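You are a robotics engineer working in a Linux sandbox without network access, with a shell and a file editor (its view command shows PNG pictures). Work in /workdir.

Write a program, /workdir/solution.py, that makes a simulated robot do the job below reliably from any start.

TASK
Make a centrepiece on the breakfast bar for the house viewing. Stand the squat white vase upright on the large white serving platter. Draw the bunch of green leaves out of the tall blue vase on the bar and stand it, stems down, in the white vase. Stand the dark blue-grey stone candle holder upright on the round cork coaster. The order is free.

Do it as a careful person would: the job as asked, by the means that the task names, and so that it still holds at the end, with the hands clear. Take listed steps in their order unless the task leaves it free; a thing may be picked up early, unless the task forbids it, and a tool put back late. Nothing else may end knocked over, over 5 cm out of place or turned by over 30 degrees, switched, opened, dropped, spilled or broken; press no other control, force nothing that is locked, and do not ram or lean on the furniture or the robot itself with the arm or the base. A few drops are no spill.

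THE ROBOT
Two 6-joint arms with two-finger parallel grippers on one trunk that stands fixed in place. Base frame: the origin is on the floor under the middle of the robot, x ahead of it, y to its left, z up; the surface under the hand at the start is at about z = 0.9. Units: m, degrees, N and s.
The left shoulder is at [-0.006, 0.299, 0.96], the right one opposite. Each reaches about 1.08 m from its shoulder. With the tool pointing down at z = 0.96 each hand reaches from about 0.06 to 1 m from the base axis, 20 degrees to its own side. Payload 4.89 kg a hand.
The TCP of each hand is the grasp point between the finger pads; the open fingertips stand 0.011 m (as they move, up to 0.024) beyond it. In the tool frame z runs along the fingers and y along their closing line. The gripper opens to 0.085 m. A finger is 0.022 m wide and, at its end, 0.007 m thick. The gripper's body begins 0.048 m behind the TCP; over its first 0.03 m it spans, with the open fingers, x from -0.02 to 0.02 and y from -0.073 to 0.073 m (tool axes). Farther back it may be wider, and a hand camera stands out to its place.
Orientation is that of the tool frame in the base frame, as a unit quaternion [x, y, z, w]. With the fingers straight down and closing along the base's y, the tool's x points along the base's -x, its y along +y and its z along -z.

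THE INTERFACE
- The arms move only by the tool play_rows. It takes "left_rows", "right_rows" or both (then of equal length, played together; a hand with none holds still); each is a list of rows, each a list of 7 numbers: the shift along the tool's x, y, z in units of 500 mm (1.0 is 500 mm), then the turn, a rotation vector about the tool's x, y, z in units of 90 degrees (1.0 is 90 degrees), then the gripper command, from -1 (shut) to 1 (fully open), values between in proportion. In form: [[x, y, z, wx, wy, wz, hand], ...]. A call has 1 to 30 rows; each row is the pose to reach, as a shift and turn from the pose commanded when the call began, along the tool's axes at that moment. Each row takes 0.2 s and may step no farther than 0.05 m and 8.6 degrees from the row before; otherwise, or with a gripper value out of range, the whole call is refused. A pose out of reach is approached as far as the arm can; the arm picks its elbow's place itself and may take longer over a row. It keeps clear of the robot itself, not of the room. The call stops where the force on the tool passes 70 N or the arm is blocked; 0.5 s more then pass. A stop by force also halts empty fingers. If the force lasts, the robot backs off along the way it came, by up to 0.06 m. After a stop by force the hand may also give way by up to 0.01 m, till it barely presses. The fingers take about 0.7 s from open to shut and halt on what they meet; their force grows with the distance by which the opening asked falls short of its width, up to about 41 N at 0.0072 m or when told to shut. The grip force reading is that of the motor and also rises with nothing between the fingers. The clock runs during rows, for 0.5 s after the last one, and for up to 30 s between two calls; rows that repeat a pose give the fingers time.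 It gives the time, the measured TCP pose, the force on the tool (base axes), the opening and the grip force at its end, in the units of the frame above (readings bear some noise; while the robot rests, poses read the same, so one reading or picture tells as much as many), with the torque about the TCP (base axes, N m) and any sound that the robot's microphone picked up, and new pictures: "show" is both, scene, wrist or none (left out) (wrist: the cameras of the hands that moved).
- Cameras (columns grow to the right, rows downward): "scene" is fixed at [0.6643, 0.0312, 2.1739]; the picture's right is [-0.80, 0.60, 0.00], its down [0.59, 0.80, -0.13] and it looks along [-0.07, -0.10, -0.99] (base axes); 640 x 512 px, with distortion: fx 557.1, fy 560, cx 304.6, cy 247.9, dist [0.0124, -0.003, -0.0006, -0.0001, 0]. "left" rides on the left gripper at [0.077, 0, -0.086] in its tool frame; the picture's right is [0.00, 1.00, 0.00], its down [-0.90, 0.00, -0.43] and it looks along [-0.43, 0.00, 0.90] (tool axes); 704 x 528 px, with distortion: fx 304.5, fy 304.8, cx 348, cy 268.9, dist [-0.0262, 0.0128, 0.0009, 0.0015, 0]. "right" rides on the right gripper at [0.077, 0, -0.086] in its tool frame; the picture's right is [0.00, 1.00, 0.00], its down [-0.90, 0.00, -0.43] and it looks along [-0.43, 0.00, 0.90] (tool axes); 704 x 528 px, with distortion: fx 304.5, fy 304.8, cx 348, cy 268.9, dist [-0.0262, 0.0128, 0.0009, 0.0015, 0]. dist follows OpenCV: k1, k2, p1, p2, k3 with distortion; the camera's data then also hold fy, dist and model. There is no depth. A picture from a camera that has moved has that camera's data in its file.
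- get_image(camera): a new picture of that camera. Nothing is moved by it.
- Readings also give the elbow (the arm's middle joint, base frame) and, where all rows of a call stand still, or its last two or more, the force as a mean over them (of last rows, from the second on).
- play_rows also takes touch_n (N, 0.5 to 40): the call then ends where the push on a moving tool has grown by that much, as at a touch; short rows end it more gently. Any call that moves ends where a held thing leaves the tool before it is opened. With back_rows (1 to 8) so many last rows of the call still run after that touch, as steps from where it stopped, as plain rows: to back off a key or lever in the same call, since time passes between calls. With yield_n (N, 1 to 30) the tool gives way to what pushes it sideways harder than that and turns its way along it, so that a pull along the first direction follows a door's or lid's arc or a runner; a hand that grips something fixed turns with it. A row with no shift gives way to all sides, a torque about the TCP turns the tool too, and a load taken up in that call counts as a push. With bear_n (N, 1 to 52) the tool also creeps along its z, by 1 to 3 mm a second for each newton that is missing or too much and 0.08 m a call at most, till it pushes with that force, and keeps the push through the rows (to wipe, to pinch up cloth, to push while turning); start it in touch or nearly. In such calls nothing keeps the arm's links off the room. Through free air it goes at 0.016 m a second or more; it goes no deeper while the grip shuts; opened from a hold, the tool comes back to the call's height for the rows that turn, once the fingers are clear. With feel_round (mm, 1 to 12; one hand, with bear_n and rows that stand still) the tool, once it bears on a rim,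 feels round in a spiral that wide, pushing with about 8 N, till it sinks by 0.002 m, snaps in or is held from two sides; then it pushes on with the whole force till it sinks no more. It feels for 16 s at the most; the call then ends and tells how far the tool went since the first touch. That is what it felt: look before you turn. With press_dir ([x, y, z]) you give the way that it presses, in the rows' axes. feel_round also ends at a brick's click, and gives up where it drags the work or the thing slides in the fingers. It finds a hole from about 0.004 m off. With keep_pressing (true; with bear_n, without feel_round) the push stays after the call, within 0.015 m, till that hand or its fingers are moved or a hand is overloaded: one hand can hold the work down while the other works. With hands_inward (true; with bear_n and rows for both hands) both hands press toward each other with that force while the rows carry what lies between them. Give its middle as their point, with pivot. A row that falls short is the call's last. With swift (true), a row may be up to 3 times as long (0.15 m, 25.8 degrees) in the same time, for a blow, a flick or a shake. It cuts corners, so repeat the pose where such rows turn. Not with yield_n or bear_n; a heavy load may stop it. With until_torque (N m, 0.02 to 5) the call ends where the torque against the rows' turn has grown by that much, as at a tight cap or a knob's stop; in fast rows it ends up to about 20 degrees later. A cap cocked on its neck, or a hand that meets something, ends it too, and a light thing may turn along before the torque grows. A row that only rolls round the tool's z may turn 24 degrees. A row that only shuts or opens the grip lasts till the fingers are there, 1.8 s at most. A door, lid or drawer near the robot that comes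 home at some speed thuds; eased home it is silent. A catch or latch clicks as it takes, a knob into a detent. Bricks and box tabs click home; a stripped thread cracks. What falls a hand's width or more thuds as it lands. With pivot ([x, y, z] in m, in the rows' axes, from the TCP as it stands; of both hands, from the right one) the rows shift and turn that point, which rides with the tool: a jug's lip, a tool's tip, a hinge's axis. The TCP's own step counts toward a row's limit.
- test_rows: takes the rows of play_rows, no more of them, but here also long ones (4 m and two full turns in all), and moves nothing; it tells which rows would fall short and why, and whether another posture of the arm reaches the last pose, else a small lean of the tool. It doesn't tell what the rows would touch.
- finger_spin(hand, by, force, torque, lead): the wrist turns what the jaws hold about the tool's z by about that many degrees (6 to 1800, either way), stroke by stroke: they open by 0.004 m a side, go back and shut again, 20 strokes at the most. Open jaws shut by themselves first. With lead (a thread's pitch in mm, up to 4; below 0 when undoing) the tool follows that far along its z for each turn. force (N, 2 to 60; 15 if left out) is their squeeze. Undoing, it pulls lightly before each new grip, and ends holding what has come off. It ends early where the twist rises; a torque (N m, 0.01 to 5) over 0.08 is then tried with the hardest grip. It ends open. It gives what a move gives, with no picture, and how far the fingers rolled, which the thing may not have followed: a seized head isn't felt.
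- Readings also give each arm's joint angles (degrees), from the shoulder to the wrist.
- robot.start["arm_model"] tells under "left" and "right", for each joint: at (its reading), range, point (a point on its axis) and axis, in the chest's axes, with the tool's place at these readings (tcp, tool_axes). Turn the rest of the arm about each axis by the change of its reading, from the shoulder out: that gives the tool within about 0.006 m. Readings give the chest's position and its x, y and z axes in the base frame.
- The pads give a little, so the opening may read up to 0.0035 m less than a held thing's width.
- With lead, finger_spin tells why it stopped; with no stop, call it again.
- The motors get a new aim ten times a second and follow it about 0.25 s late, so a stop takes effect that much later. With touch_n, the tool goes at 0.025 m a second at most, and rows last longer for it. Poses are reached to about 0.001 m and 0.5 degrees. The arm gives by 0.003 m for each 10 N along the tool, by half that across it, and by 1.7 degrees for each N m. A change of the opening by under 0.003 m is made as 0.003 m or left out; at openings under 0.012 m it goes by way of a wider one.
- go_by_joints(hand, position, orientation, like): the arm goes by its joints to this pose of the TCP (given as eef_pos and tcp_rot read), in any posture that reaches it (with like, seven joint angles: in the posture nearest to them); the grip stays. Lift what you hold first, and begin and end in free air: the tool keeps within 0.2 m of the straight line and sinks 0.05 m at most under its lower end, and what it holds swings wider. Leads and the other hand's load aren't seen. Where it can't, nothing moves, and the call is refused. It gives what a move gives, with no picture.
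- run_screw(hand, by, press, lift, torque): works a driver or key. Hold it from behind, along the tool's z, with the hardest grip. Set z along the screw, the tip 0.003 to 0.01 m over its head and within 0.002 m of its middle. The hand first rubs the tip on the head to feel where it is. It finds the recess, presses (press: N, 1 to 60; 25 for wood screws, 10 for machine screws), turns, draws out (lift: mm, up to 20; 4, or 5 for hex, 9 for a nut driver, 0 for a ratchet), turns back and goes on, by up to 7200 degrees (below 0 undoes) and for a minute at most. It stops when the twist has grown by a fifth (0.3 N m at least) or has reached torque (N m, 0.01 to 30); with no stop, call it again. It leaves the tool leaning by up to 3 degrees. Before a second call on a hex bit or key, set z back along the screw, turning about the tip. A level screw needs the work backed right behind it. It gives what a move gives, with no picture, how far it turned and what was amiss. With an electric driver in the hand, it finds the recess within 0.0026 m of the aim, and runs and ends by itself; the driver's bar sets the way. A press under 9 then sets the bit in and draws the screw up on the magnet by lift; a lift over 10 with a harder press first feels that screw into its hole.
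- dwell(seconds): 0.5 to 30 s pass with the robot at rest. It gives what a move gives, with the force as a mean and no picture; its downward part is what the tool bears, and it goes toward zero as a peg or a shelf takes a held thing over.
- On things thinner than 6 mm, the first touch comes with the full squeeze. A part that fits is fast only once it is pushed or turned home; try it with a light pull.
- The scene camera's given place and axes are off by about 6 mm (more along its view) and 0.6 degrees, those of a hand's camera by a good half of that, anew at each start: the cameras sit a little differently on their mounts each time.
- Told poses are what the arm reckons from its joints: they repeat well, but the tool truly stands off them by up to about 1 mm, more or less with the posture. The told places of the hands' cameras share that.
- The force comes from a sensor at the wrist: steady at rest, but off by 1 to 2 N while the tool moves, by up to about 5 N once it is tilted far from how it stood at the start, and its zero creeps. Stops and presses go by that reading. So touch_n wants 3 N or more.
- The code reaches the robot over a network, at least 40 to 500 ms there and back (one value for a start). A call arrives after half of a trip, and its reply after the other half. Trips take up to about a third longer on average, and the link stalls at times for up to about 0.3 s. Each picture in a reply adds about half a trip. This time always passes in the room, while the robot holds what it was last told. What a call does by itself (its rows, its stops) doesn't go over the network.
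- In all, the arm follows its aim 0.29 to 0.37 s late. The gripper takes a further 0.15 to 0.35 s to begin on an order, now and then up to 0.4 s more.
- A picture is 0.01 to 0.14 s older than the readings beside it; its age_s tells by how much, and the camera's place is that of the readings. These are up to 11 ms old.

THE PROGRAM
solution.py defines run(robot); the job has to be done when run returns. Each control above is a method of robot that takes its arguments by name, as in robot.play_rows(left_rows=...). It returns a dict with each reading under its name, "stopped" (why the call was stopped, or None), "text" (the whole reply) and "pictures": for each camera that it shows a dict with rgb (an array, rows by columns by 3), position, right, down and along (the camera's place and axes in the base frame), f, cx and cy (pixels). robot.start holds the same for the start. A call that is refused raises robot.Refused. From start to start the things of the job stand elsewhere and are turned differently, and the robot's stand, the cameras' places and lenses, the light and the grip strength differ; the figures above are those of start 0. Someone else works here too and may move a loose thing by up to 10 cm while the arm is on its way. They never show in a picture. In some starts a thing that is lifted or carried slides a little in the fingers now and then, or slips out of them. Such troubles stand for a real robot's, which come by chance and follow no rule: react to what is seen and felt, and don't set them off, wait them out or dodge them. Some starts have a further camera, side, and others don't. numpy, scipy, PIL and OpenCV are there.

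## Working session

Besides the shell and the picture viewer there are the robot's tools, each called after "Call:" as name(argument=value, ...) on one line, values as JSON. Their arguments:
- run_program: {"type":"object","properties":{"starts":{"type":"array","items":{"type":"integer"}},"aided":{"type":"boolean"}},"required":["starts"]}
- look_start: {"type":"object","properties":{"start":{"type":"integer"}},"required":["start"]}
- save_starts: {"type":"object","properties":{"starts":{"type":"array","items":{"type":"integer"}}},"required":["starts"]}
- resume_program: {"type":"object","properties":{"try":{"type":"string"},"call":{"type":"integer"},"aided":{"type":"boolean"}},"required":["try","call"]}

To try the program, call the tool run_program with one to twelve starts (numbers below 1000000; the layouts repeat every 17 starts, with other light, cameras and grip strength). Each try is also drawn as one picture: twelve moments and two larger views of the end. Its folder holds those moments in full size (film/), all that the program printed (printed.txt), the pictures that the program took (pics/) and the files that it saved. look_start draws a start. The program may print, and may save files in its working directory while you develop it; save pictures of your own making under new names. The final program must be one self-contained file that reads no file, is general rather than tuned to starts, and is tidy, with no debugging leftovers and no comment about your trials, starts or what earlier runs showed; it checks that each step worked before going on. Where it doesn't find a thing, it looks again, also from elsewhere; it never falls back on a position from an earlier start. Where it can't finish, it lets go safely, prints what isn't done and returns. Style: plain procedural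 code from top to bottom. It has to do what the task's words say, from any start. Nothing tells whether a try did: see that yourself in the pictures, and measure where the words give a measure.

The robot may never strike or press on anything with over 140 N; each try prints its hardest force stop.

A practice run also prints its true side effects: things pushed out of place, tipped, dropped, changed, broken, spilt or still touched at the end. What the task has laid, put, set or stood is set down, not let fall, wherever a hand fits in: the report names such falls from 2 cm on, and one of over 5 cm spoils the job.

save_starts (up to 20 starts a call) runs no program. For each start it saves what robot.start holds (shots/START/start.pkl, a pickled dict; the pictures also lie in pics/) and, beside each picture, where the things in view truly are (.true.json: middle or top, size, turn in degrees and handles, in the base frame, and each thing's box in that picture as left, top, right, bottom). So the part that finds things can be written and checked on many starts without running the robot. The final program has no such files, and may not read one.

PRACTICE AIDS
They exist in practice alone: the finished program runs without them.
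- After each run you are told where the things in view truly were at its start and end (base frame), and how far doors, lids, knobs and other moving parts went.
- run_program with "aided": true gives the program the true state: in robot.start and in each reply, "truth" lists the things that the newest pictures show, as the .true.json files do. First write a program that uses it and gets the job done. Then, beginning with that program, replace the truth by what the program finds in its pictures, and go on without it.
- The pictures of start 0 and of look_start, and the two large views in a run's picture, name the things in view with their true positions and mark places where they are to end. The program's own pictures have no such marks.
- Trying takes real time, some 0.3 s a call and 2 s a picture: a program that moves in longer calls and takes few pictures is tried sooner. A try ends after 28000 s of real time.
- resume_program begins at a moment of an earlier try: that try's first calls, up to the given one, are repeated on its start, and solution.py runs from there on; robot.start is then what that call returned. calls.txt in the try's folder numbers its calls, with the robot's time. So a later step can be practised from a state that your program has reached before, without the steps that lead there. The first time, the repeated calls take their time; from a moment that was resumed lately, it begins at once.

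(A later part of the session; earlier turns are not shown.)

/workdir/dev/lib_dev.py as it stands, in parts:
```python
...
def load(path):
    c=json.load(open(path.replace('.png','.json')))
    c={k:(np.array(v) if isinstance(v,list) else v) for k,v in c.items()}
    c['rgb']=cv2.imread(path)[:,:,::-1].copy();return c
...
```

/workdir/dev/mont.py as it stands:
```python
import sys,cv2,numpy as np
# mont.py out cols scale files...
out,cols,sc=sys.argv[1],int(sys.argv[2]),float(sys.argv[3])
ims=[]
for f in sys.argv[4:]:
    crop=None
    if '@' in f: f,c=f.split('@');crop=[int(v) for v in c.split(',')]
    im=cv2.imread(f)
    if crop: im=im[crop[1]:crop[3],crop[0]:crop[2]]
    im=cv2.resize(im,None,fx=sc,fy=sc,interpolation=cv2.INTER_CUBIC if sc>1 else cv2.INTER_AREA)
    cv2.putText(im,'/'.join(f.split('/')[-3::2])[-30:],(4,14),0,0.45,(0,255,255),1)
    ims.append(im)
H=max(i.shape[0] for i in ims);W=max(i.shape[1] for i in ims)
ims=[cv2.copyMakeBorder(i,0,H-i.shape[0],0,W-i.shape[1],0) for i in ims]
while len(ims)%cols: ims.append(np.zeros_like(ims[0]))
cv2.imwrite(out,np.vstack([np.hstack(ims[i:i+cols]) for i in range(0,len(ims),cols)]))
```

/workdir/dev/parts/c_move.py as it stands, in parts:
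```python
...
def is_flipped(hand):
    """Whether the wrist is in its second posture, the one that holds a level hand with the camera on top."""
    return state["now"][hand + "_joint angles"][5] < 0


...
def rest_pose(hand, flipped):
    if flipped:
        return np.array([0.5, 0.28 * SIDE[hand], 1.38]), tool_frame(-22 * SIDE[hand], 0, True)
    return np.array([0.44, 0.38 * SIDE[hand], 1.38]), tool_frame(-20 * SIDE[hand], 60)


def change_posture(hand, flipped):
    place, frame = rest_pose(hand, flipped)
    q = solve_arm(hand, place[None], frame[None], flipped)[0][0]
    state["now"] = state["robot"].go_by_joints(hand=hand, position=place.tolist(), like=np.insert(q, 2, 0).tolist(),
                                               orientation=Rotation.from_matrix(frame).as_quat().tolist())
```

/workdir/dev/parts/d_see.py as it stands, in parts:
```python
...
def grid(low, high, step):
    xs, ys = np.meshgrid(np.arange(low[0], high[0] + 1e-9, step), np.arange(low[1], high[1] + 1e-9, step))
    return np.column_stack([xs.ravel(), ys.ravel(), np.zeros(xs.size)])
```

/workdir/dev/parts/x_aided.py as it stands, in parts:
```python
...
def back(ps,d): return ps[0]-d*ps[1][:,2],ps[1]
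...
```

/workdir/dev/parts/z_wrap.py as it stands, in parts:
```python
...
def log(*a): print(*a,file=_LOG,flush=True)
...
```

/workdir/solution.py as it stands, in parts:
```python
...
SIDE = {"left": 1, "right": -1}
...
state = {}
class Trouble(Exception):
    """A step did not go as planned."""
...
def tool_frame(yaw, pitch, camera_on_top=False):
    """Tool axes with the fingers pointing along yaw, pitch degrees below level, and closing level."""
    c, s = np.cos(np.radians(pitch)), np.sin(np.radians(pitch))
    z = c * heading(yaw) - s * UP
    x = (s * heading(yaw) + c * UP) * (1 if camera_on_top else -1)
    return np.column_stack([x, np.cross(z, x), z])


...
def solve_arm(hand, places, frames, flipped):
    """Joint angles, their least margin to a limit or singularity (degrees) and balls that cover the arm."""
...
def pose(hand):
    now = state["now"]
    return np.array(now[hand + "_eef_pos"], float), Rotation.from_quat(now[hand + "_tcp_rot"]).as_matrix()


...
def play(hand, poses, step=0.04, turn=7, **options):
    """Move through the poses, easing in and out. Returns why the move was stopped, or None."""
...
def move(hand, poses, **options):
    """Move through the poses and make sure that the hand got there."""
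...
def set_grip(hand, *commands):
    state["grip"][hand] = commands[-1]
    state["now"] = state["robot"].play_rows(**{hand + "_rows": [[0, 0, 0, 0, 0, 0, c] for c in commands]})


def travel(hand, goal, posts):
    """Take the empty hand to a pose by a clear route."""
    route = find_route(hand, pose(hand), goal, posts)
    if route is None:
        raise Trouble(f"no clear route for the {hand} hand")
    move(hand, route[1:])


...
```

Call:
run_program(starts=[1], aided=true)

```text
start 1: the program ran to its end; ended at 152 s after 45 calls; force stops 0; side effects: none; picture: runs/009_start1/film.png
truly, at the start (base frame, m): stone candle holder middle [0.684, -0.272, 0.962], turned -68.0 degrees; coaster middle [0.392, 0.504, 0.903], turned 117.0 degrees; squat vase middle [0.65, -0.015, 0.988], turned -15.0 degrees; serving platter middle [0.377, 0.021, 0.912], turned -65.0 degrees; leaf bunch middle [0.75, -0.32, 1.092], turned -90.0 degrees; white vase top [0.65, -0.015, 0.906], turned -15.0 degrees
truly, at the end (base frame, m): stone candle holder middle [0.684, -0.272, 0.962], turned -68.0 degrees; coaster middle [0.392, 0.504, 0.903], turned 117.0 degrees; squat vase middle [0.65, -0.015, 0.988], turned -15.0 degrees; serving platter middle [0.377, 0.021, 0.912], turned -65.0 degrees; leaf bunch middle [0.75, -0.32, 1.092], turned -90.0 degrees; white vase top [0.65, -0.015, 0.906], turned -15.0 degrees
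```

```bash
cd /workdir && grep -E "^(OK|NO|FROM)" runs/009_start1/log.txt | cut -c1-160; grep go_b runs/009_start1/log.txt | head -8 | cut -c1-200
```

```text
FROM [-30.6, -26.7, 0.0, 83.5, 76.9, 67.2, -46.5]
OK [ 0.5  -0.36  1.2 ] [-41. -34. 126.   2. -34.  -0.] [-41.1, -33.7, 0.0, 125.7, 1.9, -34.1, -0.2]
OK [ 0.44 -0.38  1.38] [-31. -27.  83.  77.  67. -46.] [-30.6, -26.8, 0.0, 83.5, 76.9, 67.2, -46.3]
OK [ 0.5  -0.28  1.3 ] [-24. -30. 109. -10. -44.  -0.] [-24.5, -29.7, 0.0, 109.4, -10.0, -43.5, 0.0]
OK [ 0.44 -0.38  1.38] [-31. -27.  83.  77.  67. -46.] [-30.6, -26.7, 0.0, 83.3, 76.6, 67.3, -46.7]
OK [ 0.5  -0.2   1.38] [  6. -21.  93. -18. -81.  -0.] [5.8, -20.8, 0.0, 92.5, -18.3, -80.5, 0.1]
OK [ 0.44 -0.38  1.38] [-31. -27.  83.  77.  67. -46.] [-30.5, -26.7, 0.0, 83.3, 76.7, 67.2, -46.5]
OK [ 0.6  -0.1   1.38] [ 20.  -0.  76. -14. -95.  -0.] [20.5, -0.4, 0.0, 76.3, -14.1, -95.6, 0.0]
OK [ 0.44 -0.38  1.38] [-31. -27.  83.  77.  67. -46.] [-30.3, -26.6, 0.0, 83.3, 76.9, 67.5, -46.1]
OK [ 0.6  -0.1   1.38] [  2.  -1.  77. -14. -47.  -0.] [2.3, -0.9, 0.0, 76.9, -13.6, -47.3, 0.3]
OK [ 0.44 -0.38  1.38] [-31. -27.  83.  77.  67. -46.] [-30.7, -26.8, 0.0, 83.4, 76.7, 67.0, -46.8]
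OK [ 0.55 -0.1   1.2 ] [ 23.  -6. 108.  12. -98.  -0.] [23.5, -6.1, 0.0, 108.3, 12.1, -98.4, 0.1]
OK [ 0.44 -0.38  1.38] [-31. -27.  83.  77.  67. -46.] [-30.5, -26.6, 0.0, 83.2, 76.7, 67.3, -46.4]
NO [ 0.5  -0.28  1.38] [-24. -27.  96. -21. -44.  -0.]
FROM [22.9, -10.4, 0.0, 75.8, 65.6, 90.4, 22.9]
OK [ 0.5  -0.36  1.2 ] [-41. -34. 126.   2. -34.  -0.] [-41.4, -33.6, 0.0, 125.8, 2.4, -33.5, 0.5]
OK [ 0.36 -0.15  1.3 ] [ 23. -10.  76.  65.  90.  23.] [22.6, -10.1, 0.0, 75.5, 65.3, 90.1, 22.7]
OK [ 0.5  -0.28  1.3 ] [-24. -30. 109. -10. -44.  -0.] [-24.6, -29.6, 0.0, 109.3, -10.2, -43.2, -0.1]
OK [ 0.36 -0.15  1.3 ] [ 23. -10.  76.  65.  90.  23.] [22.5, -10.2, 0.0, 75.5, 65.3, 89.8, 22.4]
OK [ 0.5  -0.2   1.38] [  6. -21.  93. -18. -81.  -0.] [6.1, -20.7, 0.0, 92.4, -18.4, -81.0, 0.1]
OK [ 0.36 -0.15  1.3 ] [ 23. -10.  76.  65.  90.  23.] [22.6, -10.2, 0.0, 75.5, 65.3, 89.9, 22.8]
OK [ 0.6  -0.1   1.38] [ 20.  -0.  76. -14. -95.  -0.] [20.3, -0.6, 0.0, 76.7, -13.8, -95.1, 0.1]
OK [ 0.36 -0.15  1.3 ] [ 23. -10.  76.  65.  90.  23.] [22.6, -10.3, 0.0, 75.6, 65.5, 90.0, 22.8]
OK [ 0.6  -0.1   1.38] [  2.  -1.  77. -14. -47.  -0.] [2.2, -0.8, 0.0, 76.7, -14.0, -47.2, 0.1]
OK [ 0.36 -0.15  1.3 ] [ 23. -10.  76.  65.  90.  23.] [22.5, -10.1, 0.0, 75.3, 65.2, 89.9, 22.7]
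OK [ 0.55 -0.1   1.2 ] [ 23.  -6. 108.  12. -98.  -0.] [23.6, -6.2, 0.0, 108.3, 12.1, -98.6, 0.0]
OK [ 0.36 -0.15  1.3 ] [ 23. -10.  76.  65.  90.  23.] [22.7, -10.3, 0.0, 75.6, 65.5, 90.1, 22.7]
NO [ 0.5  -0.28  1.38] [-24. -27.  96. -21. -44.  -0.]
FROM [17.5, -16.1, 0.0, 84.8, 98.1, 88.7, -2.0]
OK [ 0.5  -0.36  1.2 ] [-41. -34. 126.   2. -34.  -0.] [-41.5, -33.5, 0.0, 125.6, 2.2, -33.1, -0.1]
OK [ 0.45 -0.15  1.35] [ 18. -16.  85.  99.  89.  -2.] [17.6, -16.2, 0.0, 84.8, 98.4, 88.7, -2.4]
OK [ 0.5  -0.28  1.3 ] [-24. -30. 109. -10. -44.  -0.] [-24.8, -29.5, 0.0, 109.2, -10.4, -42.8, -0.2]
OK [ 0.45 -0.15  1.35] [ 18. -16.  85.  99.  89.  -2.] [17.6, -16.2, 0.0, 84.9, 98.5, 88.8, -2.1]
OK [ 0.5  -0.2   1.38] [  6. -21.  93. -18. -81.  -0.] [6.1, -20.7, 0.0, 92.4, -18.3, -81.0, 0.2]
OK [ 0.45 -0.15  1.35] [ 18. -16.  85.  99.  89.  -2.] [17.6, -16.2, 0.0, 85.0, 98.6, 88.8, -1.9]
OK [ 0.6  -0.1   1.38] [ 20.  -0.  76. -14. -95.  -0.] [20.6, -0.4, 0.0, 76.5, -13.9, -95.7, 0.2]
OK [ 0.45 -0.15  1.35] [ 18. -16.  85.  99.  89.  -2.] [17.7, -16.4, 0.0, 85.3, 99.0, 88.9, -1.8]
OK [ 0.6  -0.1   1.38] [  2.  -1.  77. -14. -47.  -0.] [2.3, -0.8, 0.0, 76.8, -13.9, -47.2, 0.1]
OK [ 0.45 -0.15  1.35] [ 18. -16.  85.  99.  89.  -2.] [17.5, -16.3, 0.0, 85.0, 98.6, 88.6, -2.1]
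OK [ 0.55 -0.1   1.2 ] [ 23.  -6. 108.  12. -98.  -0.] [23.3, -6.3, 0.0, 108.6, 12.6, -98.1, 0.0]
OK [ 0.45 -0.15  1.35] [ 18. -16.  85.  99.  89.  -2.] [17.6, -16.4, 0.0, 85.1, 98.7, 88.8, -2.2]
OK [ 0.5  -0.28  1.38] [-24. -27.  96. -21. -44.  -0.] [-24.4, -26.6, 0.0, 95.7, -20.9, -43.7, 0.2]
OK [ 0.45 -0.15  1.35] [ 18. -16.  85.  99.  89.  -2.] [17.7, -16.2, 0.0, 85.0, 98.6, 88.8, -2.4]
4 8.6 go_b right 0 [0.4995, -0.3594, 1.2] F [2.1, 1.3, 0.4] w 0.0851 0.0   
5 11.4 go_b right 0 [0.4401, -0.3797, 1.3799] F [1.2, 1.0, 0.3] w 0.0851 0.1   
6 14.4 go_b right 0 [0.4997, -0.2799, 1.3] F [2.1, 1.2, 1.2] w 0.0851 0.1   
7 17.4 go_b right 0 [0.4398, -0.3802, 1.3797] F [1.1, 0.6, 1.1] w 0.0851 0.0   
8 21.1 go_b right 0 [0.4997, -0.2003, 1.3804] F [2.1, 1.0, 0.8] w 0.0851 0.1   
9 24.9 go_b right 0 [0.4396, -0.3795, 1.3806] F [0.9, 0.5, 0.6] w 0.0851 0.0   
10 28.9 go_b right 0 [0.6004, -0.0998, 1.3799] F [1.2, 1.4, 0.6] w 0.0851 0.1   
11 32.9 go_b right 0 [0.4401, -0.3798, 1.3802] F [1.0, 0.4, 0.3] w 0.0851 0.1   
```

```bash
cd /workdir && python3 - <<'E'
p='/workdir/dev/parts/c_move.py';s=open(p).read()
s=s.replace('np.array([0.5, 0.28 * SIDE[hand], 1.38]), tool_frame(-22 * SIDE[hand], 0, True)','np.array([0.5, 0.24 * SIDE[hand], 1.38]), tool_frame(-15 * SIDE[hand], 0, True)')
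i=s.index('def change_posture')
s=s[:i]+'''def change_posture(hand, flipped):
    """From one rest pose, turn the wrist over into the other; a refused move is asked again a little to the side."""
    middle, frame = rest_pose(hand, flipped)
    for place in middle + grid((-0.02, -0.02), (0.02, 0.02), 0.02)[[4, 1, 7, 3, 5, 0, 2, 6, 8]]:
        q = solve_arm(hand, place[None], frame[None], flipped)[0][0]
        try:
            state["now"] = state["robot"].go_by_joints(
                hand=hand, position=place.tolist(), orientation=Rotation.from_matrix(frame).as_quat().tolist(),
                like=np.insert(q, 2, 0).tolist())
        except state["robot"].Refused:
            continue
        if is_flipped(hand) == flipped:
            return
    raise Trouble(f"the {hand} wrist could not be turned over")
'''
open(p,'w').write(s)
E
cat dev/parts/{a_head,b_plan,c_move,d_see,x_aided,z_wrap}.py > solution.py
```

```text
(no output)
```

Call:
run_program(starts=[0,1,8,14], aided=true)

```text
start 0: the program ran to its end; ended at 138 s after 75 calls; force stops 0; side effects: leaf bunch is still touched; picture: runs/010_start0/film.png
truly, at the start (base frame, m): stone candle holder middle [0.684, -0.322, 0.962], turned -68.0 degrees; coaster middle [0.418, 0.405, 0.903], turned -119.0 degrees; squat vase middle [0.924, -0.093, 0.988], turned 112.0 degrees; serving platter middle [0.677, -0.057, 0.912], turned -94.0 degrees; leaf bunch middle [0.75, -0.37, 1.092], turned -90.0 degrees; tealight middle [0.56, 0.24, 0.908], turned -90.0 degrees
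truly, at the end (base frame, m): stone candle holder middle [0.422, 0.406, 0.968], turned -26.0 degrees; coaster middle [0.417, 0.405, 0.903], turned -120.0 degrees; squat vase middle [0.677, -0.055, 0.993], turned 114.0 degrees; serving platter middle [0.677, -0.057, 0.912], turned -94.0 degrees; leaf bunch middle [0.68, -0.047, 1.327], turned -43.0 degrees; mug middle [0.72, 0.33, 0.947], turned -120.0 degrees; tealight middle [0.56, 0.24, 0.908], turned -90.0 degrees

start 1: the program ran to its end; ended at 92 s after 59 calls; force stops 0; side effects: leaf bunch is still touched; picture: runs/010_start1/film.png
truly, at the start (base frame, m): stone candle holder middle [0.684, -0.272, 0.962], turned -68.0 degrees; coaster middle [0.392, 0.504, 0.903], turned 117.0 degrees; squat vase middle [0.65, -0.015, 0.988], turned -15.0 degrees; serving platter middle [0.377, 0.021, 0.912], turned -65.0 degrees; leaf bunch middle [0.75, -0.32, 1.092], turned -90.0 degrees; white vase top [0.65, -0.015, 0.906], turned -15.0 degrees
truly, at the end (base frame, m): stone candle holder middle [0.392, 0.507, 0.968], turned 27.0 degrees; coaster middle [0.392, 0.506, 0.903], turned 117.0 degrees; squat vase middle [0.373, 0.018, 0.993], turned -16.0 degrees; serving platter middle [0.377, 0.021, 0.912], turned -65.0 degrees; leaf bunch middle [0.393, -0.024, 1.343], turned -13.0 degrees

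start 8: the program ran to its end; ended at 126 s after 65 calls; force stops 0; side effects: leaf bunch is still touched; picture: runs/010_start8/film.png
truly, at the start (base frame, m): stone candle holder middle [0.684, -0.222, 0.962], turned -68.0 degrees; coaster middle [0.462, 0.624, 0.903], turned 105.0 degrees; squat vase middle [0.768, -0.14, 0.988], turned -90.0 degrees; serving platter middle [0.708, 0.152, 0.912], turned -171.0 degrees; leaf bunch middle [0.75, -0.27, 1.092], turned -90.0 degrees
truly, at the end (base frame, m): stone candle holder middle [0.461, 0.631, 0.968], turned 55.0 degrees; coaster middle [0.462, 0.624, 0.903], turned 106.0 degrees; squat vase middle [0.708, 0.127, 0.993], turned -92.0 degrees; serving platter middle [0.708, 0.152, 0.912], turned -171.0 degrees; leaf bunch middle [0.712, 0.134, 1.326], turned -39.0 degrees; mug middle [0.72, 0.43, 0.947], turned -120.0 degrees; tealight middle [0.56, 0.34, 0.908], turned -90.0 degrees; teapot lid middle [0.936, 0.553, 1.029], turned 70.0 degrees; mug middle [0.73, 0.57, 0.947], turned -70.0 degrees; teapot middle [0.935, 0.55, 0.959], turned 70.0 degrees; teaspoon middle [0.615, 0.61, 0.907], turned -82.0 degrees
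truly, parts that move: kettle switch turns from 0 (shut) to 14 (open) degrees: 0 at the start, 0 to 0 on the way, 0 at the end

start 14: the program ran to its end; ended at 102 s after 60 calls; force stops 0; side effects: leaf bunch is still touched; picture: runs/010_start14/film.png
truly, at the start (base frame, m): stone candle holder middle [0.734, -0.272, 0.962], turned -68.0 degrees; coaster middle [0.519, 0.559, 0.903], turned 57.0 degrees; squat vase middle [0.937, -0.103, 0.988], turned -113.0 degrees; serving platter middle [0.427, 0.043, 0.912], turned 113.0 degrees; leaf bunch middle [0.8, -0.32, 1.092], turned -90.0 degrees; white vase top [0.937, -0.103, 0.906], turned -113.0 degrees
truly, at the end (base frame, m): stone candle holder middle [0.519, 0.561, 0.968], turned 39.0 degrees; coaster middle [0.519, 0.559, 0.903], turned 57.0 degrees; squat vase middle [0.428, 0.043, 0.993], turned -133.0 degrees; serving platter middle [0.427, 0.043, 0.912], turned 113.0 degrees; leaf bunch middle [0.428, 0.052, 1.327], turned -22.0 degrees; tealight middle [0.61, 0.29, 0.908], turned -90.0 degrees
truly, parts that move: kettle switch turns from 0 (shut) to 14 (open) degrees: 0 at the start, 0 to 0 on the way, 0 at the end
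```

```bash
cd /workdir && cut -c1-150 runs/010_start8/log.txt | grep -v get_image | sed 's/true /T /;s/stone candle //;s/squat //'; grep -E "SLIP|MOVED|views" runs/010*/log.txt | cut -c1-330
```

```text
      T holder [0.684, -0.222, 0.962] -68.0 0 0.9
      T coaster [0.462, 0.624, 0.903] 105.0 0 0.9
      T vase [0.768, -0.14, 0.988] -90.0 0 0.9
      T serving platter [0.708, 0.152, 0.912] -171.0 0 0.9
      T leaf bunch [0.75, -0.27, 1.092] -90.0 1 0.906
2 3.1 play left 9 [0.4407, 0.3802, 1.38] F [1.3, -1.5, -0.9] w 0.0853 0.0   
4 6.4 play right 9 [0.4401, -0.38, 1.3804] F [0.3, -0.5, -0.9] w 0.0853 0.1   
plan vase left 30 -30 0.034 -30 0.101 [0.72 0.02 1.1 ]
8 13.2 play left 17 [0.6781, -0.0883, 1.1207] F [2.8, -1.9, -1.3] w 0.0853 0.0   
      T vase [0.756, -0.081, 0.988] -90.0 0 0.9
      T tall vase [0.758, -0.281, 1.013] -90.0 0 0.9
      T vase [0.751, -0.058, 0.988] -90.0 0 0.9
MOVED
11 dwell 18.9 [3.0, -1.8, -1.2] [0.3, 0.0, -1.2]
plan vase left 45 -100 0.058 -100 0.096 [0.73 0.07 1.1 ]
13 23.4 play left 13 [0.7662, 0.0258, 1.1444] F [0.4, -0.4, 0.6] w 0.0853 0.2   
      T tealight [0.56, 0.34, 0.908] -90.0 0 0.9
16 26.2 play left 5 [0.7588, -0.0164, 1.1024] F [0.7, 0.0, 0.7] w 0.0853 0.1 wrist  
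17 28.4 play left 5 [0.7509, -0.0581, 1.0601] F [1.0, 0.1, 0.4] w 0.0853 0.2   
18 30.4 play left 2 [0.7512, -0.0581, 1.0603] F [1.5, 0.3, 0.8] w 0.0552 39.7   
19 32.7 play left 7 [0.7595, -0.0085, 1.0947] F [1.0, -0.7, -4.1] w 0.0552 39.0 wrist  
      T vase [0.76, -0.008, 1.023] -91.0 0 0.934
20 35.6 play left 9 [0.7077, 0.1521, 1.0959] F [0.4, -0.4, -3.7] w 0.0549 39.8 wrist  
      T vase [0.708, 0.139, 1.011] -92.0 8 0.916
22 37.5 play left 2 [0.7082, 0.1514, 1.0861] F [1.0, -0.1, -3.7] w 0.0549 39.0 wrist  
      T vase [0.708, 0.139, 1.002] -92.0 8 0.906
23 39.2 play left 6 [0.708, 0.1519, 1.0808] F [1.0, -0.4, -2.0] w 0.0549 38.8  touch stopped in row 3 (left hand): the force on the tool changed by as
      T vase [0.708, 0.139, 0.996] -92.0 8 0.901
24 41.0 play left 2 [0.708, 0.1519, 1.0808] F [0.6, -0.4, 0.7] w 0.0853 0.1   
      T vase [0.708, 0.127, 0.993] -92.0 0 0.905
25 43.3 play left 7 [0.7228, 0.2359, 1.1652] F [0.8, -0.3, 0.3] w 0.0853 0.1 wrist  
26 47.3 play left 14 [0.4396, 0.3793, 1.381] F [1.9, -1.6, -0.9] w 0.0853 0.0   
plan holder left 37 -30 0.035 100 0.033 [0.55 0.21 1.03]
30 54.6 play left 19 [0.5999, -0.1743, 1.0684] F [2.4, -2.0, -0.9] w 0.0853 0.2   
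33 57.6 play left 5 [0.6421, -0.198, 1.0329] F [2.7, -2.0, -1.4] w 0.0853 0.1 wrist  
34 59.9 play left 6 [0.6839, -0.222, 0.9967] F [2.0, -2.3, -1.3] w 0.0853 0.0   
35 62.5 play left 2 [0.6839, -0.2219, 0.997] F [2.0, -2.3, -1.1] w 0.0667 39.3   
36 64.9 play left 7 [0.6412, -0.1974, 1.0316] F [3.0, -2.3, -7.4] w 0.0667 39.9 wrist  
      T holder [0.642, -0.198, 0.997] -68.0 0 0.934
37 72.0 play left 30 [0.4863, 0.5098, 1.0304] F [1.4, -0.5, -7.1] w 0.0657 40.0 wrist  
      T holder [0.486, 0.511, 0.994] 39.0 1 0.931
38 74.3 play left 6 [0.4616, 0.6242, 1.0299] F [0.9, 0.6, -7.3] w 0.0651 39.4 wrist  
      T holder [0.461, 0.628, 0.991] 55.0 3 0.926
      T holder [0.461, 0.627, 0.991] 55.0 3 0.926
40 76.3 play left 2 [0.4623, 0.6238, 1.0235] F [1.1, 0.8, -6.9] w 0.0651 38.9 wrist  
      T holder [0.461, 0.627, 0.985] 55.0 3 0.92
41 78.3 play left 6 [0.4626, 0.6243, 1.0086] F [0.9, 0.8, -6.5] w 0.0651 38.5  touch stopped in row 4 (left hand): the force on the tool changed by as
      T holder [0.462, 0.628, 0.97] 55.0 3 0.905
      T coaster [0.462, 0.624, 0.903] 106.0 0 0.9
42 80.3 play left 2 [0.4625, 0.6245, 1.0088] F [1.1, 0.5, -1.0] w 0.0849 0.0   
      T holder [0.461, 0.631, 0.968] 55.0 0 0.906
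43 82.7 play left 7 [0.4781, 0.5295, 1.0804] F [0.7, 1.3, -1.2] w 0.0849 0.1 wrist  
44 87.8 play left 20 [0.439, 0.3803, 1.3802] F [1.2, -1.5, -0.9] w 0.0849 0.0   
47 go_by_joints EXC it found no way there; nothing moved
48 go_by_joints EXC it found no way there; nothing moved
49 93.3 go_b right 0 [0.4999, -0.2205, 1.3803] F [1.5, -0.7, -1.6] w 0.0853 0.1   
50 96.1 play right 9 [0.5926, -0.2364, 1.14] F [1.0, -0.9, -0.9] w 0.0853 0.0   
53 99.3 play right 5 [0.6717, -0.2575, 1.1408] F [0.7, -1.1, -1.2] w 0.0853 0.0 wrist  
54 102.9 play right 4 [0.7242, -0.2716, 1.1403] F [0.5, -0.5, -1.6] w 0.0853 0.4  touch stopped in row 4 (right hand): the force on the tool changed b
      T leaf bunch [0.751, -0.272, 1.092] -88.0 9 0.897
55 105.8 play right 3 [0.7236, -0.2718, 1.1416] F [0.0, 0.1, -1.5] w 0.0316 39.8   
      T leaf bunch [0.762, -0.28, 1.107] -85.0 6 0.912
      T tall vase [0.76, -0.283, 1.014] -90.0 1 0.899
56 107.6 play right 4 [0.7237, -0.272, 1.1712] F [0.9, -1.1, -2.5] w 0.0316 40.5 wrist  
      T leaf bunch [0.762, -0.28, 1.137] -85.0 6 0.941
      T tall vase [0.758, -0.281, 1.013] -90.0 0 0.9
57 111.6 play right 14 [0.7038, -0.2714, 1.4015] F [1.1, -1.0, -1.8] w 0.0316 40.1 wrist  
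      T leaf bunch [0.743, -0.279, 1.367] -85.0 6 1.171
60 118.0 play right 22 [0.6797, 0.1117, 1.3605] F [2.8, -1.1, -2.9] w 0.0313 39.9 both  
      T leaf bunch [0.712, 0.134, 1.326] -39.0 5 1.131
views [(np.float64(6.9), -100), (np.float64(6.5), -90), (np.float64(6.2), -80), (np.float64(6.1), -70), (np.float64(6.2), -60), (np.float64(6.7), -50)
62 121.5 play left 9 [0.5643, 0.2099, 1.2148] F [2.8, -2.1, -1.1] w 0.0849 0.1   
64 125.6 play left 13 [0.7367, 0.2892, 1.2163] F [0.9, -0.5, 0.9] w 0.0849 0.1   
cpu 4.241606642
runs/010_start0/log.txt:MOVED
runs/010_start0/log.txt:SLIP the right hand was stopped: stopped in row 4 (right hand): the held thing left the tool; the commanded pose is now the measured one
runs/010_start0/log.txt:views [(np.float64(6.0), -110), (np.float64(6.3), -100), (np.float64(6.1), -90), (np.float64(6.2), -80), (np.float64(6.6), -70), (7.0, -60), (7.0, -50), (7.0, -40), (7.0, -30), (7.0, -20), (np.float64(6.3), -10)] (-30, -100)
runs/010_start14/log.txt:views [(np.float64(5.4), -150), (np.float64(5.8), -140), (np.float64(6.3), -130), (np.float64(6.9), -120), (7.0, -110), (np.float64(6.8), -100), (np.float64(6.5), -90), (np.float64(6.3), -80), (np.float64(5.9), -70), (np.float64(4.8), -60), (np.float64(5.1), -30), (np.float64(6.1), -20), (np.float64(6.7)
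runs/010_start8/log.txt:MOVED
runs/010_start8/log.txt:views [(np.float64(6.9), -100), (np.float64(6.5), -90), (np.float64(6.2), -80), (np.float64(6.1), -70), (np.float64(6.2), -60), (np.float64(6.7), -50), (7.0, -40), (7.0, -30), (7.0, -20), (7.0, -10), (np.float64(6.2), 0)] (-30, -100)
```

```bash
cd /workdir && python3 dev/mont.py dev/m.png 4 0.68 $(for s in 0 1 8 14; do ls runs/010_start$s/pics/*left.png | tail -2; done)
```

```text
(no output)
```

View /workdir/dev/m.png

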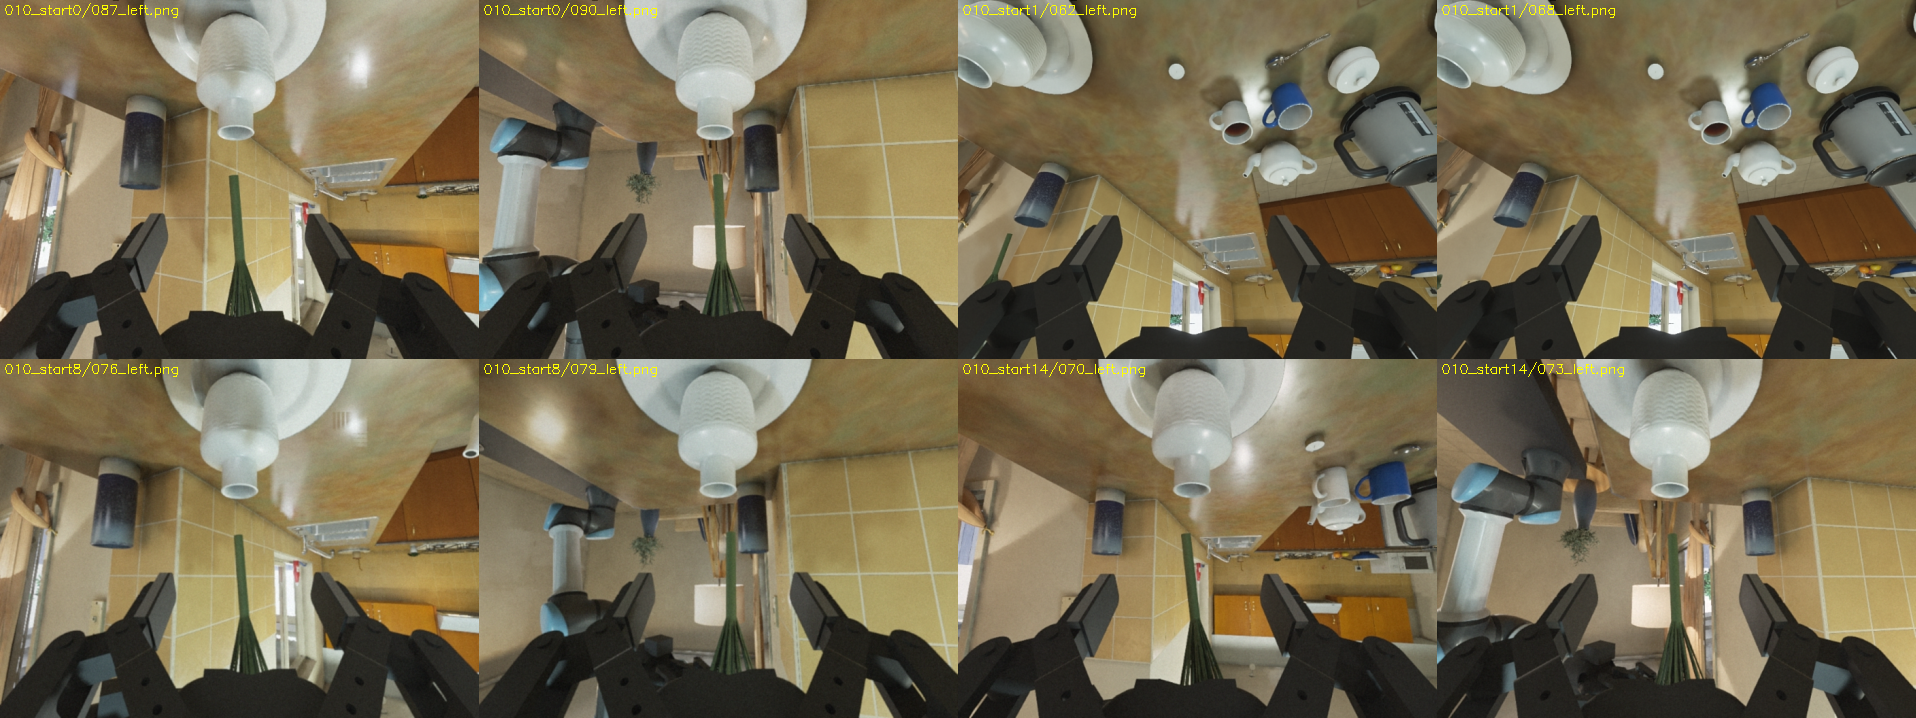

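```bash
cd /workdir && cat > dev/lg.sh <<'E'
#!/bin/bash
# lg.sh run_folder [from_call [count]]
awk -v a="${2:-0}" '($1+0>=a && $1 ~ /^[0-9]+$/){f=1} f||a==0' /workdir/runs/$1/log.txt | grep -v get_image | sed 's/ *true /  T /;s/stone candle //;s/squat //;s/serving //;s/leaf //;s/ play / /;s/, / /g;s/stopped in row [0-9]* ([a-z]* hand): /STOP /;s/the force on the tool changed.*/touch/;s/; the commanded.*//' | cut -c1-${W:-150} | head -n ${3:-200}
E
chmod +x dev/lg.sh; dev/lg.sh 010_start1 44; echo; grep -B12 -A8 SLIP runs/010_start0/log.txt | grep -v get_image| cut -c1-130; dev/lg.sh 010_start0 62 14;  dev/lg.sh 010_start14 47 14
```

```text
44 68.9 go_b right 0 [0.5001 -0.2202 1.3798] F [2.1 1.6 0.8] w 0.0851 0.0   
45 71.3 right 9 [0.5914 -0.2866 1.1406] F [1.0 1.1 -0.7] w 0.0851 0.1   
48 73.2 right 5 [0.6718 -0.3076 1.1403] F [0.2 1.6 -0.7] w 0.0851 0.0 wrist  
49 76.4 right 4 [0.7237 -0.3219 1.1409] F [0.4 1.7 -1.1] w 0.0851 0.1  touch STOP touch
  T bunch [0.751 -0.322 1.092] -88.0 9 0.897
50 79.0 right 3 [0.7225 -0.3219 1.1408] F [-2.8 0.6 -0.5] w 0.0511 25.2   
  T bunch [0.759 -0.325 1.103] -96.0 6 0.906
51 80.5 right 4 [0.7226 -0.3219 1.1703] F [-1.4 0.9 -2.5] w 0.0511 24.8 wrist  
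  T bunch [0.758 -0.325 1.132] -96.0 6 0.935
52 84.0 right 14 [0.7038 -0.3218 1.4016] F [1.0 1.1 -1.7] w 0.0497 20.7 wrist  
  T bunch [0.738 -0.322 1.364] -95.0 7 1.168
55 88.5 right 24 [0.3852 -0.0356 1.4002] F [2.1 0.9 0.5] w 0.0224 25.9 both  STOP the held thing left the tool
  T bunch [0.394 -0.024 1.344] -13.0 38 1.126
TROUBLE the right hand was stopped: STOP the held thing left the tool
56 dwell 91.2 [1.1 -0.5 0.4] [2.2 0.6 0.6]
  T bunch [0.393 -0.024 1.343] -13.0 38 1.126
cpu 3.184877044

plan holder right 37 -40 0.035 50 0.049 [0.55 0.08 1.03]
13 20.1 play right 4 [0.6433, -0.2151, 1.0697] F [0.0, -0.4, -2.7] w 0.0851 0.0   
16 22.9 play right 5 [0.6805, -0.2466, 1.0327] F [-0.1, -0.7, -2.2] w 0.0851 0.1 wrist  
17 24.9 play right 5 [0.7174, -0.2764, 0.9973] F [0.0, -0.4, -2.3] w 0.0851 0.1   
18 27.3 play right 2 [0.7171, -0.2768, 0.9973] F [-0.5, -0.9, -2.1] w 0.067 40.4   
      true stone candle holder [0.717, -0.277, 0.962] -63.0 0 0.9
19 30.4 play right 7 [0.6774, -0.2429, 1.0368] F [-4.2, 1.4, 5.0] w 0.0536 36.4 wrist  
      true stone candle holder [0.695, -0.258, 0.962] -70.0 0 0.9
20 32.1 play right 30 [0.658, -0.1931, 1.0314] F [0.1, -0.2, -2.2] w 0.0 11.5 wrist  stopped in row 4 (right hand): the held thing
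      true stone candle holder [0.698, -0.245, 0.962] -83.0 0 0.9
SLIP the right hand was stopped: stopped in row 4 (right hand): the held thing left the tool; the commanded pose is now the measur
21 34.5 play right 2 [0.658, -0.1932, 1.0312] F [0.1, -0.4, -2.4] w 0.0851 0.0   
22 36.4 play right 5 [0.604, -0.1583, 1.1295] F [-0.1, -0.2, -3.0] w 0.0851 0.1 wrist  
plan holder right 45 -10 0.051 50 0.061 [0.53 0.08 1.03]
24 39.6 play right 6 [0.6145, -0.2306, 1.0819] F [-0.4, 0.1, -2.0] w 0.0851 0.1   
27 42.3 play right 5 [0.6559, -0.2371, 1.039] F [0.0, -0.2, -2.0] w 0.0851 0.1 wrist  
63 112.4 right 5 [0.6713 -0.358 1.1407] F [-0.3 -0.6 -3.9] w 0.0847 0.1 wrist  
64 115.9 right 4 [0.7243 -0.3714 1.1404] F [0.4 -0.4 -4.3] w 0.0851 0.0  touch STOP touch
  T bunch [0.748 -0.37 1.093] -90.0 10 0.896
65 117.8 right 3 [0.7235 -0.3715 1.1411] F [-1.6 0.6 -3.9] w 0.0359 3.9   STOP the held thing left the tool
  T bunch [0.761 -0.376 1.107] -86.0 4 0.915
  T tall vase [0.759 -0.382 1.014] -90.0 1 0.9
66 119.6 right 4 [0.7229 -0.3716 1.171] F [-0.2 -0.4 -5.0] w 0.0296 40.8 wrist  
  T bunch [0.759 -0.374 1.138] -78.0 5 0.948
  T tall vase [0.758 -0.381 1.013] -90.0 0 0.9
67 123.5 right 14 [0.7037 -0.3712 1.4014] F [0.1 -0.6 -4.9] w 0.0296 41.4 wrist  
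  T bunch [0.739 -0.374 1.369] -78.0 5 1.178
70 129.2 right 19 [0.6493 -0.0653 1.3606] F [-0.5 -0.6 -4.0] w 0.0296 40.4 both  
  T bunch [0.68 -0.047 1.328] -43.0 5 1.138
views [(np.float64(6.0) -110) (np.float64(6.3) -100) (np.float64(6.1) -90) (np.float64(6.2) -80) (np.float64(6.6) -70) (7.0 -60) (7.0 -50) (7.0 -40) (
48 78.0 right 5 [0.7214 -0.308 1.141] F [-1.2 -2.0 -1.8] w 0.0851 0.0 wrist  
49 81.2 right 4 [0.7725 -0.3216 1.1402] F [-0.7 -2.5 -1.9] w 0.0851 0.0  touch STOP touch
  T bunch [0.798 -0.32 1.093] -90.0 10 0.895
50 83.9 right 3 [0.7721 -0.3214 1.1408] F [-1.7 -1.1 -1.1] w 0.0297 33.1   
  T bunch [0.807 -0.324 1.107] -79.0 6 0.915
51 85.4 right 4 [0.772 -0.3216 1.1707] F [-1.4 -2.1 -2.1] w 0.0297 33.2 wrist  
  T bunch [0.806 -0.324 1.137] -79.0 6 0.945
52 89.0 right 14 [0.753 -0.3214 1.4014] F [-1.2 -2.6 -3.0] w 0.0297 32.5 wrist  
  T bunch [0.787 -0.324 1.368] -79.0 6 1.176
55 94.9 right 24 [0.4068 0.0249 1.3609] F [-1.8 -3.9 -0.6] w 0.0297 32.4 both  
  T bunch [0.428 0.052 1.327] -22.0 6 1.134
views [(np.float64(5.4) -150) (np.float64(5.8) -140) (np.float64(6.3) -130) (np.float64(6.9) -120) (7.0 -110) (np.float64(6.8) -100) (np.float64(6.5) 
57 98.3 left 12 [0.2642 0.0717 1.2144] F [-2.9 -1.0 -1.2] w 0.0851 0.2   
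59 101.8 left 13 [0.4006 0.2058 1.2146] F [-1.8 -0.8 2.5] w 0.0851 0.0   
```

```bash
cd /workdir && cat > dev/e3.py <<'E'
def tr(name):
    for t in state['robot'].get_image(camera='scene')['truth']:
        if t['name']==name and 'centre' in t: return t
def run(robot):
    d=robot.start
    state.update(robot=robot,now=d,shoulder={h:np.array(d['chest position'])+d['arm_model'][h]['point'][0] for h in SIDE},load={'left':None,'right':None},grip={'left':1,'right':1},at={},t={})
    c=np.array(tr('leaf bunch')['centre'])+[0.008,-0.011,0];c[2]=1.141
    state['wall corner']=c[:2]+[0.077,0.156];P=np.array([(-0.1,0,0.03,0,3),(c[0],c[1],0.1,0.9,1.28),(c[0]-0.074,c[1]+0.059,0.04,0.9,1.02)])
    yaw=YAWS[tuple(d['left_eef_pos'])]
    R=tool_frame(yaw,0);g=(c,R);back=lambda g,k:(g[0]-k*g[1][:,2],g[1])
    V=tool_frame(-50,35);travel('left',(np.array([c[0]-0.2,c[1]+0.33,1.2]),V),P)
    travel('right',back(g,0.17),P)
    move('right',[back(g,0.09)],show='wrist')
    play('right',[back(g,-0.005)],touch_n=3,show='wrist');robot.get_image(camera='left')
    log('SHORT',yaw,((c-pose('right')[0])@R[:,2]).round(3))
    set_grip('right',-1,-1,-1);robot.get_image(camera='left')
    g=pose('right')
    play('right',[(g[0]+[0,0,0.05],R)],step=0.02,show='wrist');robot.get_image(camera='left')
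    play('right',[(g[0]+[-0.02,0,0.15],R),(g[0]+[-0.02,0,0.26],R),(g[0]+[-0.1,0.1,0.26],R)],step=0.02,show='wrist');robot.get_image(camera='left')
E
python3 - <<'E'
import pickle
Y={}
for s,y in zip([1,2,3,4,5,6],[-20,-5,10,25,38,50]):
    Y[tuple(pickle.load(open(f'/workdir/shots/{s}/start.pkl','rb'))['left_eef_pos'])]=y
open('/workdir/dev/yaws.py','w').write(f'YAWS={Y}\n')
E
cat dev/parts/{a_head,b_plan,c_move,d_see}.py dev/yaws.py dev/e3.py dev/parts/z_wrap.py > solution.py; grep -h -E "^[1-6] |short|right" runs/004_start[1-4]/printed.txt | cut -c1-140 | grep -E "^[1-6] |short"
```

```text
1 -30 0 1.141
short 0.020975059808498345
2 -10 0 1.141
short 0.034131429567211845
3 15 0 1.141
short 0.051455741901842295
4 35 0 1.141
short 0.029647951572142738
```

Call:
run_program(starts=[1,2,3,4,5], aided=true)

```text
start 1: the program ran to its end; ended at 20 s after 12 calls; force stops 0; side effects: leaf bunch is still touched; picture: runs/011_start1/film.png
truly, at the start (base frame, m): stone candle holder middle [0.684, -0.272, 0.962], turned -68.0 degrees; coaster middle [0.392, 0.504, 0.903], turned 117.0 degrees; squat vase middle [0.65, -0.015, 0.988], turned -15.0 degrees; serving platter middle [0.377, 0.021, 0.912], turned -65.0 degrees; leaf bunch middle [0.75, -0.32, 1.092], turned -90.0 degrees; white vase top [0.65, -0.015, 0.906], turned -15.0 degrees
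truly, at the end (base frame, m): stone candle holder middle [0.684, -0.272, 0.962], turned -68.0 degrees; coaster middle [0.392, 0.504, 0.903], turned 117.0 degrees; squat vase middle [0.65, -0.015, 0.988], turned -15.0 degrees; serving platter middle [0.377, 0.021, 0.912], turned -65.0 degrees; leaf bunch middle [0.666, -0.215, 1.372], turned -34.0 degrees; white vase top [0.65, -0.015, 0.906], turned -15.0 degrees; tealight middle [0.56, 0.29, 0.908], turned -90.0 degrees; tall vase middle [0.758, -0.332, 1.013], turned -88.0 degrees

start 2: the program ran to its end; ended at 23 s after 12 calls; force stops 0; side effects: leaf bunch is still touched; picture: runs/011_start2/film.png
truly, at the start (base frame, m): stone candle holder middle [0.734, -0.272, 0.962], turned -68.0 degrees; coaster middle [0.555, 0.416, 0.903], turned 24.0 degrees; squat vase middle [0.771, -0.095, 0.988], turned -40.0 degrees; serving platter middle [0.49, -0.07, 0.912], turned -156.0 degrees; leaf bunch middle [0.8, -0.32, 1.092], turned -90.0 degrees; white vase top [0.771, -0.095, 0.906], turned -40.0 degrees
truly, at the end (base frame, m): stone candle holder middle [0.734, -0.272, 0.962], turned -68.0 degrees; coaster middle [0.555, 0.416, 0.903], turned 24.0 degrees; squat vase middle [0.771, -0.095, 0.988], turned -40.0 degrees; serving platter middle [0.49, -0.07, 0.912], turned -156.0 degrees; leaf bunch middle [0.706, -0.217, 1.352], turned -102.0 degrees; white vase top [0.771, -0.095, 0.906], turned -40.0 degrees; tealight middle [0.61, 0.29, 0.908], turned -90.0 degrees; tall vase middle [0.808, -0.331, 1.013], turned -90.0 degrees

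start 3: the program ran to its end; ended at 26 s after 12 calls; force stops 0; side effects: leaf bunch is still touched; picture: runs/011_start3/film.png
truly, at the start (base frame, m): stone candle holder middle [0.684, -0.272, 0.962], turned -68.0 degrees; coaster middle [0.501, 0.495, 0.903], turned 59.0 degrees; squat vase middle [0.857, -0.018, 0.988], turned -173.0 degrees; serving platter middle [0.433, -0.018, 0.912], turned -100.0 degrees; leaf bunch middle [0.75, -0.32, 1.092], turned -90.0 degrees
truly, at the end (base frame, m): stone candle holder middle [0.684, -0.272, 0.962], turned -68.0 degrees; coaster middle [0.501, 0.495, 0.903], turned 59.0 degrees; squat vase middle [0.857, -0.018, 0.988], turned -173.0 degrees; serving platter middle [0.433, -0.018, 0.912], turned -100.0 degrees; leaf bunch middle [0.66, -0.219, 1.355], turned -87.0 degrees; tealight middle [0.56, 0.29, 0.908], turned -90.0 degrees; tall vase middle [0.758, -0.331, 1.013], turned -89.0 degrees

start 4: the program ran to its end; ended at 23 s after 12 calls; force stops 0; side effects: leaf bunch is still touched; picture: runs/011_start4/film.png
truly, at the start (base frame, m): stone candle holder middle [0.684, -0.222, 0.962], turned -68.0 degrees; coaster middle [0.456, 0.4, 0.903], turned 122.0 degrees; squat vase middle [0.738, 0.022, 0.988], turned 67.0 degrees; serving platter middle [0.458, 0.005, 0.912], turned 82.0 degrees; leaf bunch middle [0.75, -0.27, 1.092], turned -90.0 degrees
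truly, at the end (base frame, m): stone candle holder middle [0.684, -0.222, 0.962], turned -68.0 degrees; coaster middle [0.456, 0.4, 0.903], turned 122.0 degrees; squat vase middle [0.738, 0.022, 0.988], turned 67.0 degrees; serving platter middle [0.458, 0.005, 0.912], turned 82.0 degrees; leaf bunch middle [0.661, -0.166, 1.368], turned -104.0 degrees; tealight middle [0.56, 0.34, 0.908], turned -90.0 degrees; tall vase middle [0.758, -0.281, 1.013], turned -90.0 degrees

start 5: the program ran to its end; ended at 24 s after 12 calls; force stops 0; side effects: leaf bunch is still touched; picture: runs/011_start5/film.png
truly, at the start (base frame, m): stone candle holder middle [0.684, -0.222, 0.962], turned -68.0 degrees; coaster middle [0.374, 0.41, 0.903], turned 97.0 degrees; squat vase middle [0.735, -0.028, 0.988], turned 19.0 degrees; serving platter middle [0.451, -0.007, 0.912], turned 73.0 degrees; leaf bunch middle [0.75, -0.27, 1.092], turned -90.0 degrees
truly, at the end (base frame, m): stone candle holder middle [0.684, -0.222, 0.962], turned -68.0 degrees; coaster middle [0.374, 0.41, 0.903], turned 97.0 degrees; squat vase middle [0.735, -0.028, 0.988], turned 19.0 degrees; serving platter middle [0.451, -0.007, 0.912], turned 73.0 degrees; leaf bunch middle [0.663, -0.17, 1.37], turned -104.0 degrees; tealight middle [0.56, 0.34, 0.908], turned -90.0 degrees; tall vase middle [0.758, -0.281, 1.013], turned -90.0 degrees
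```

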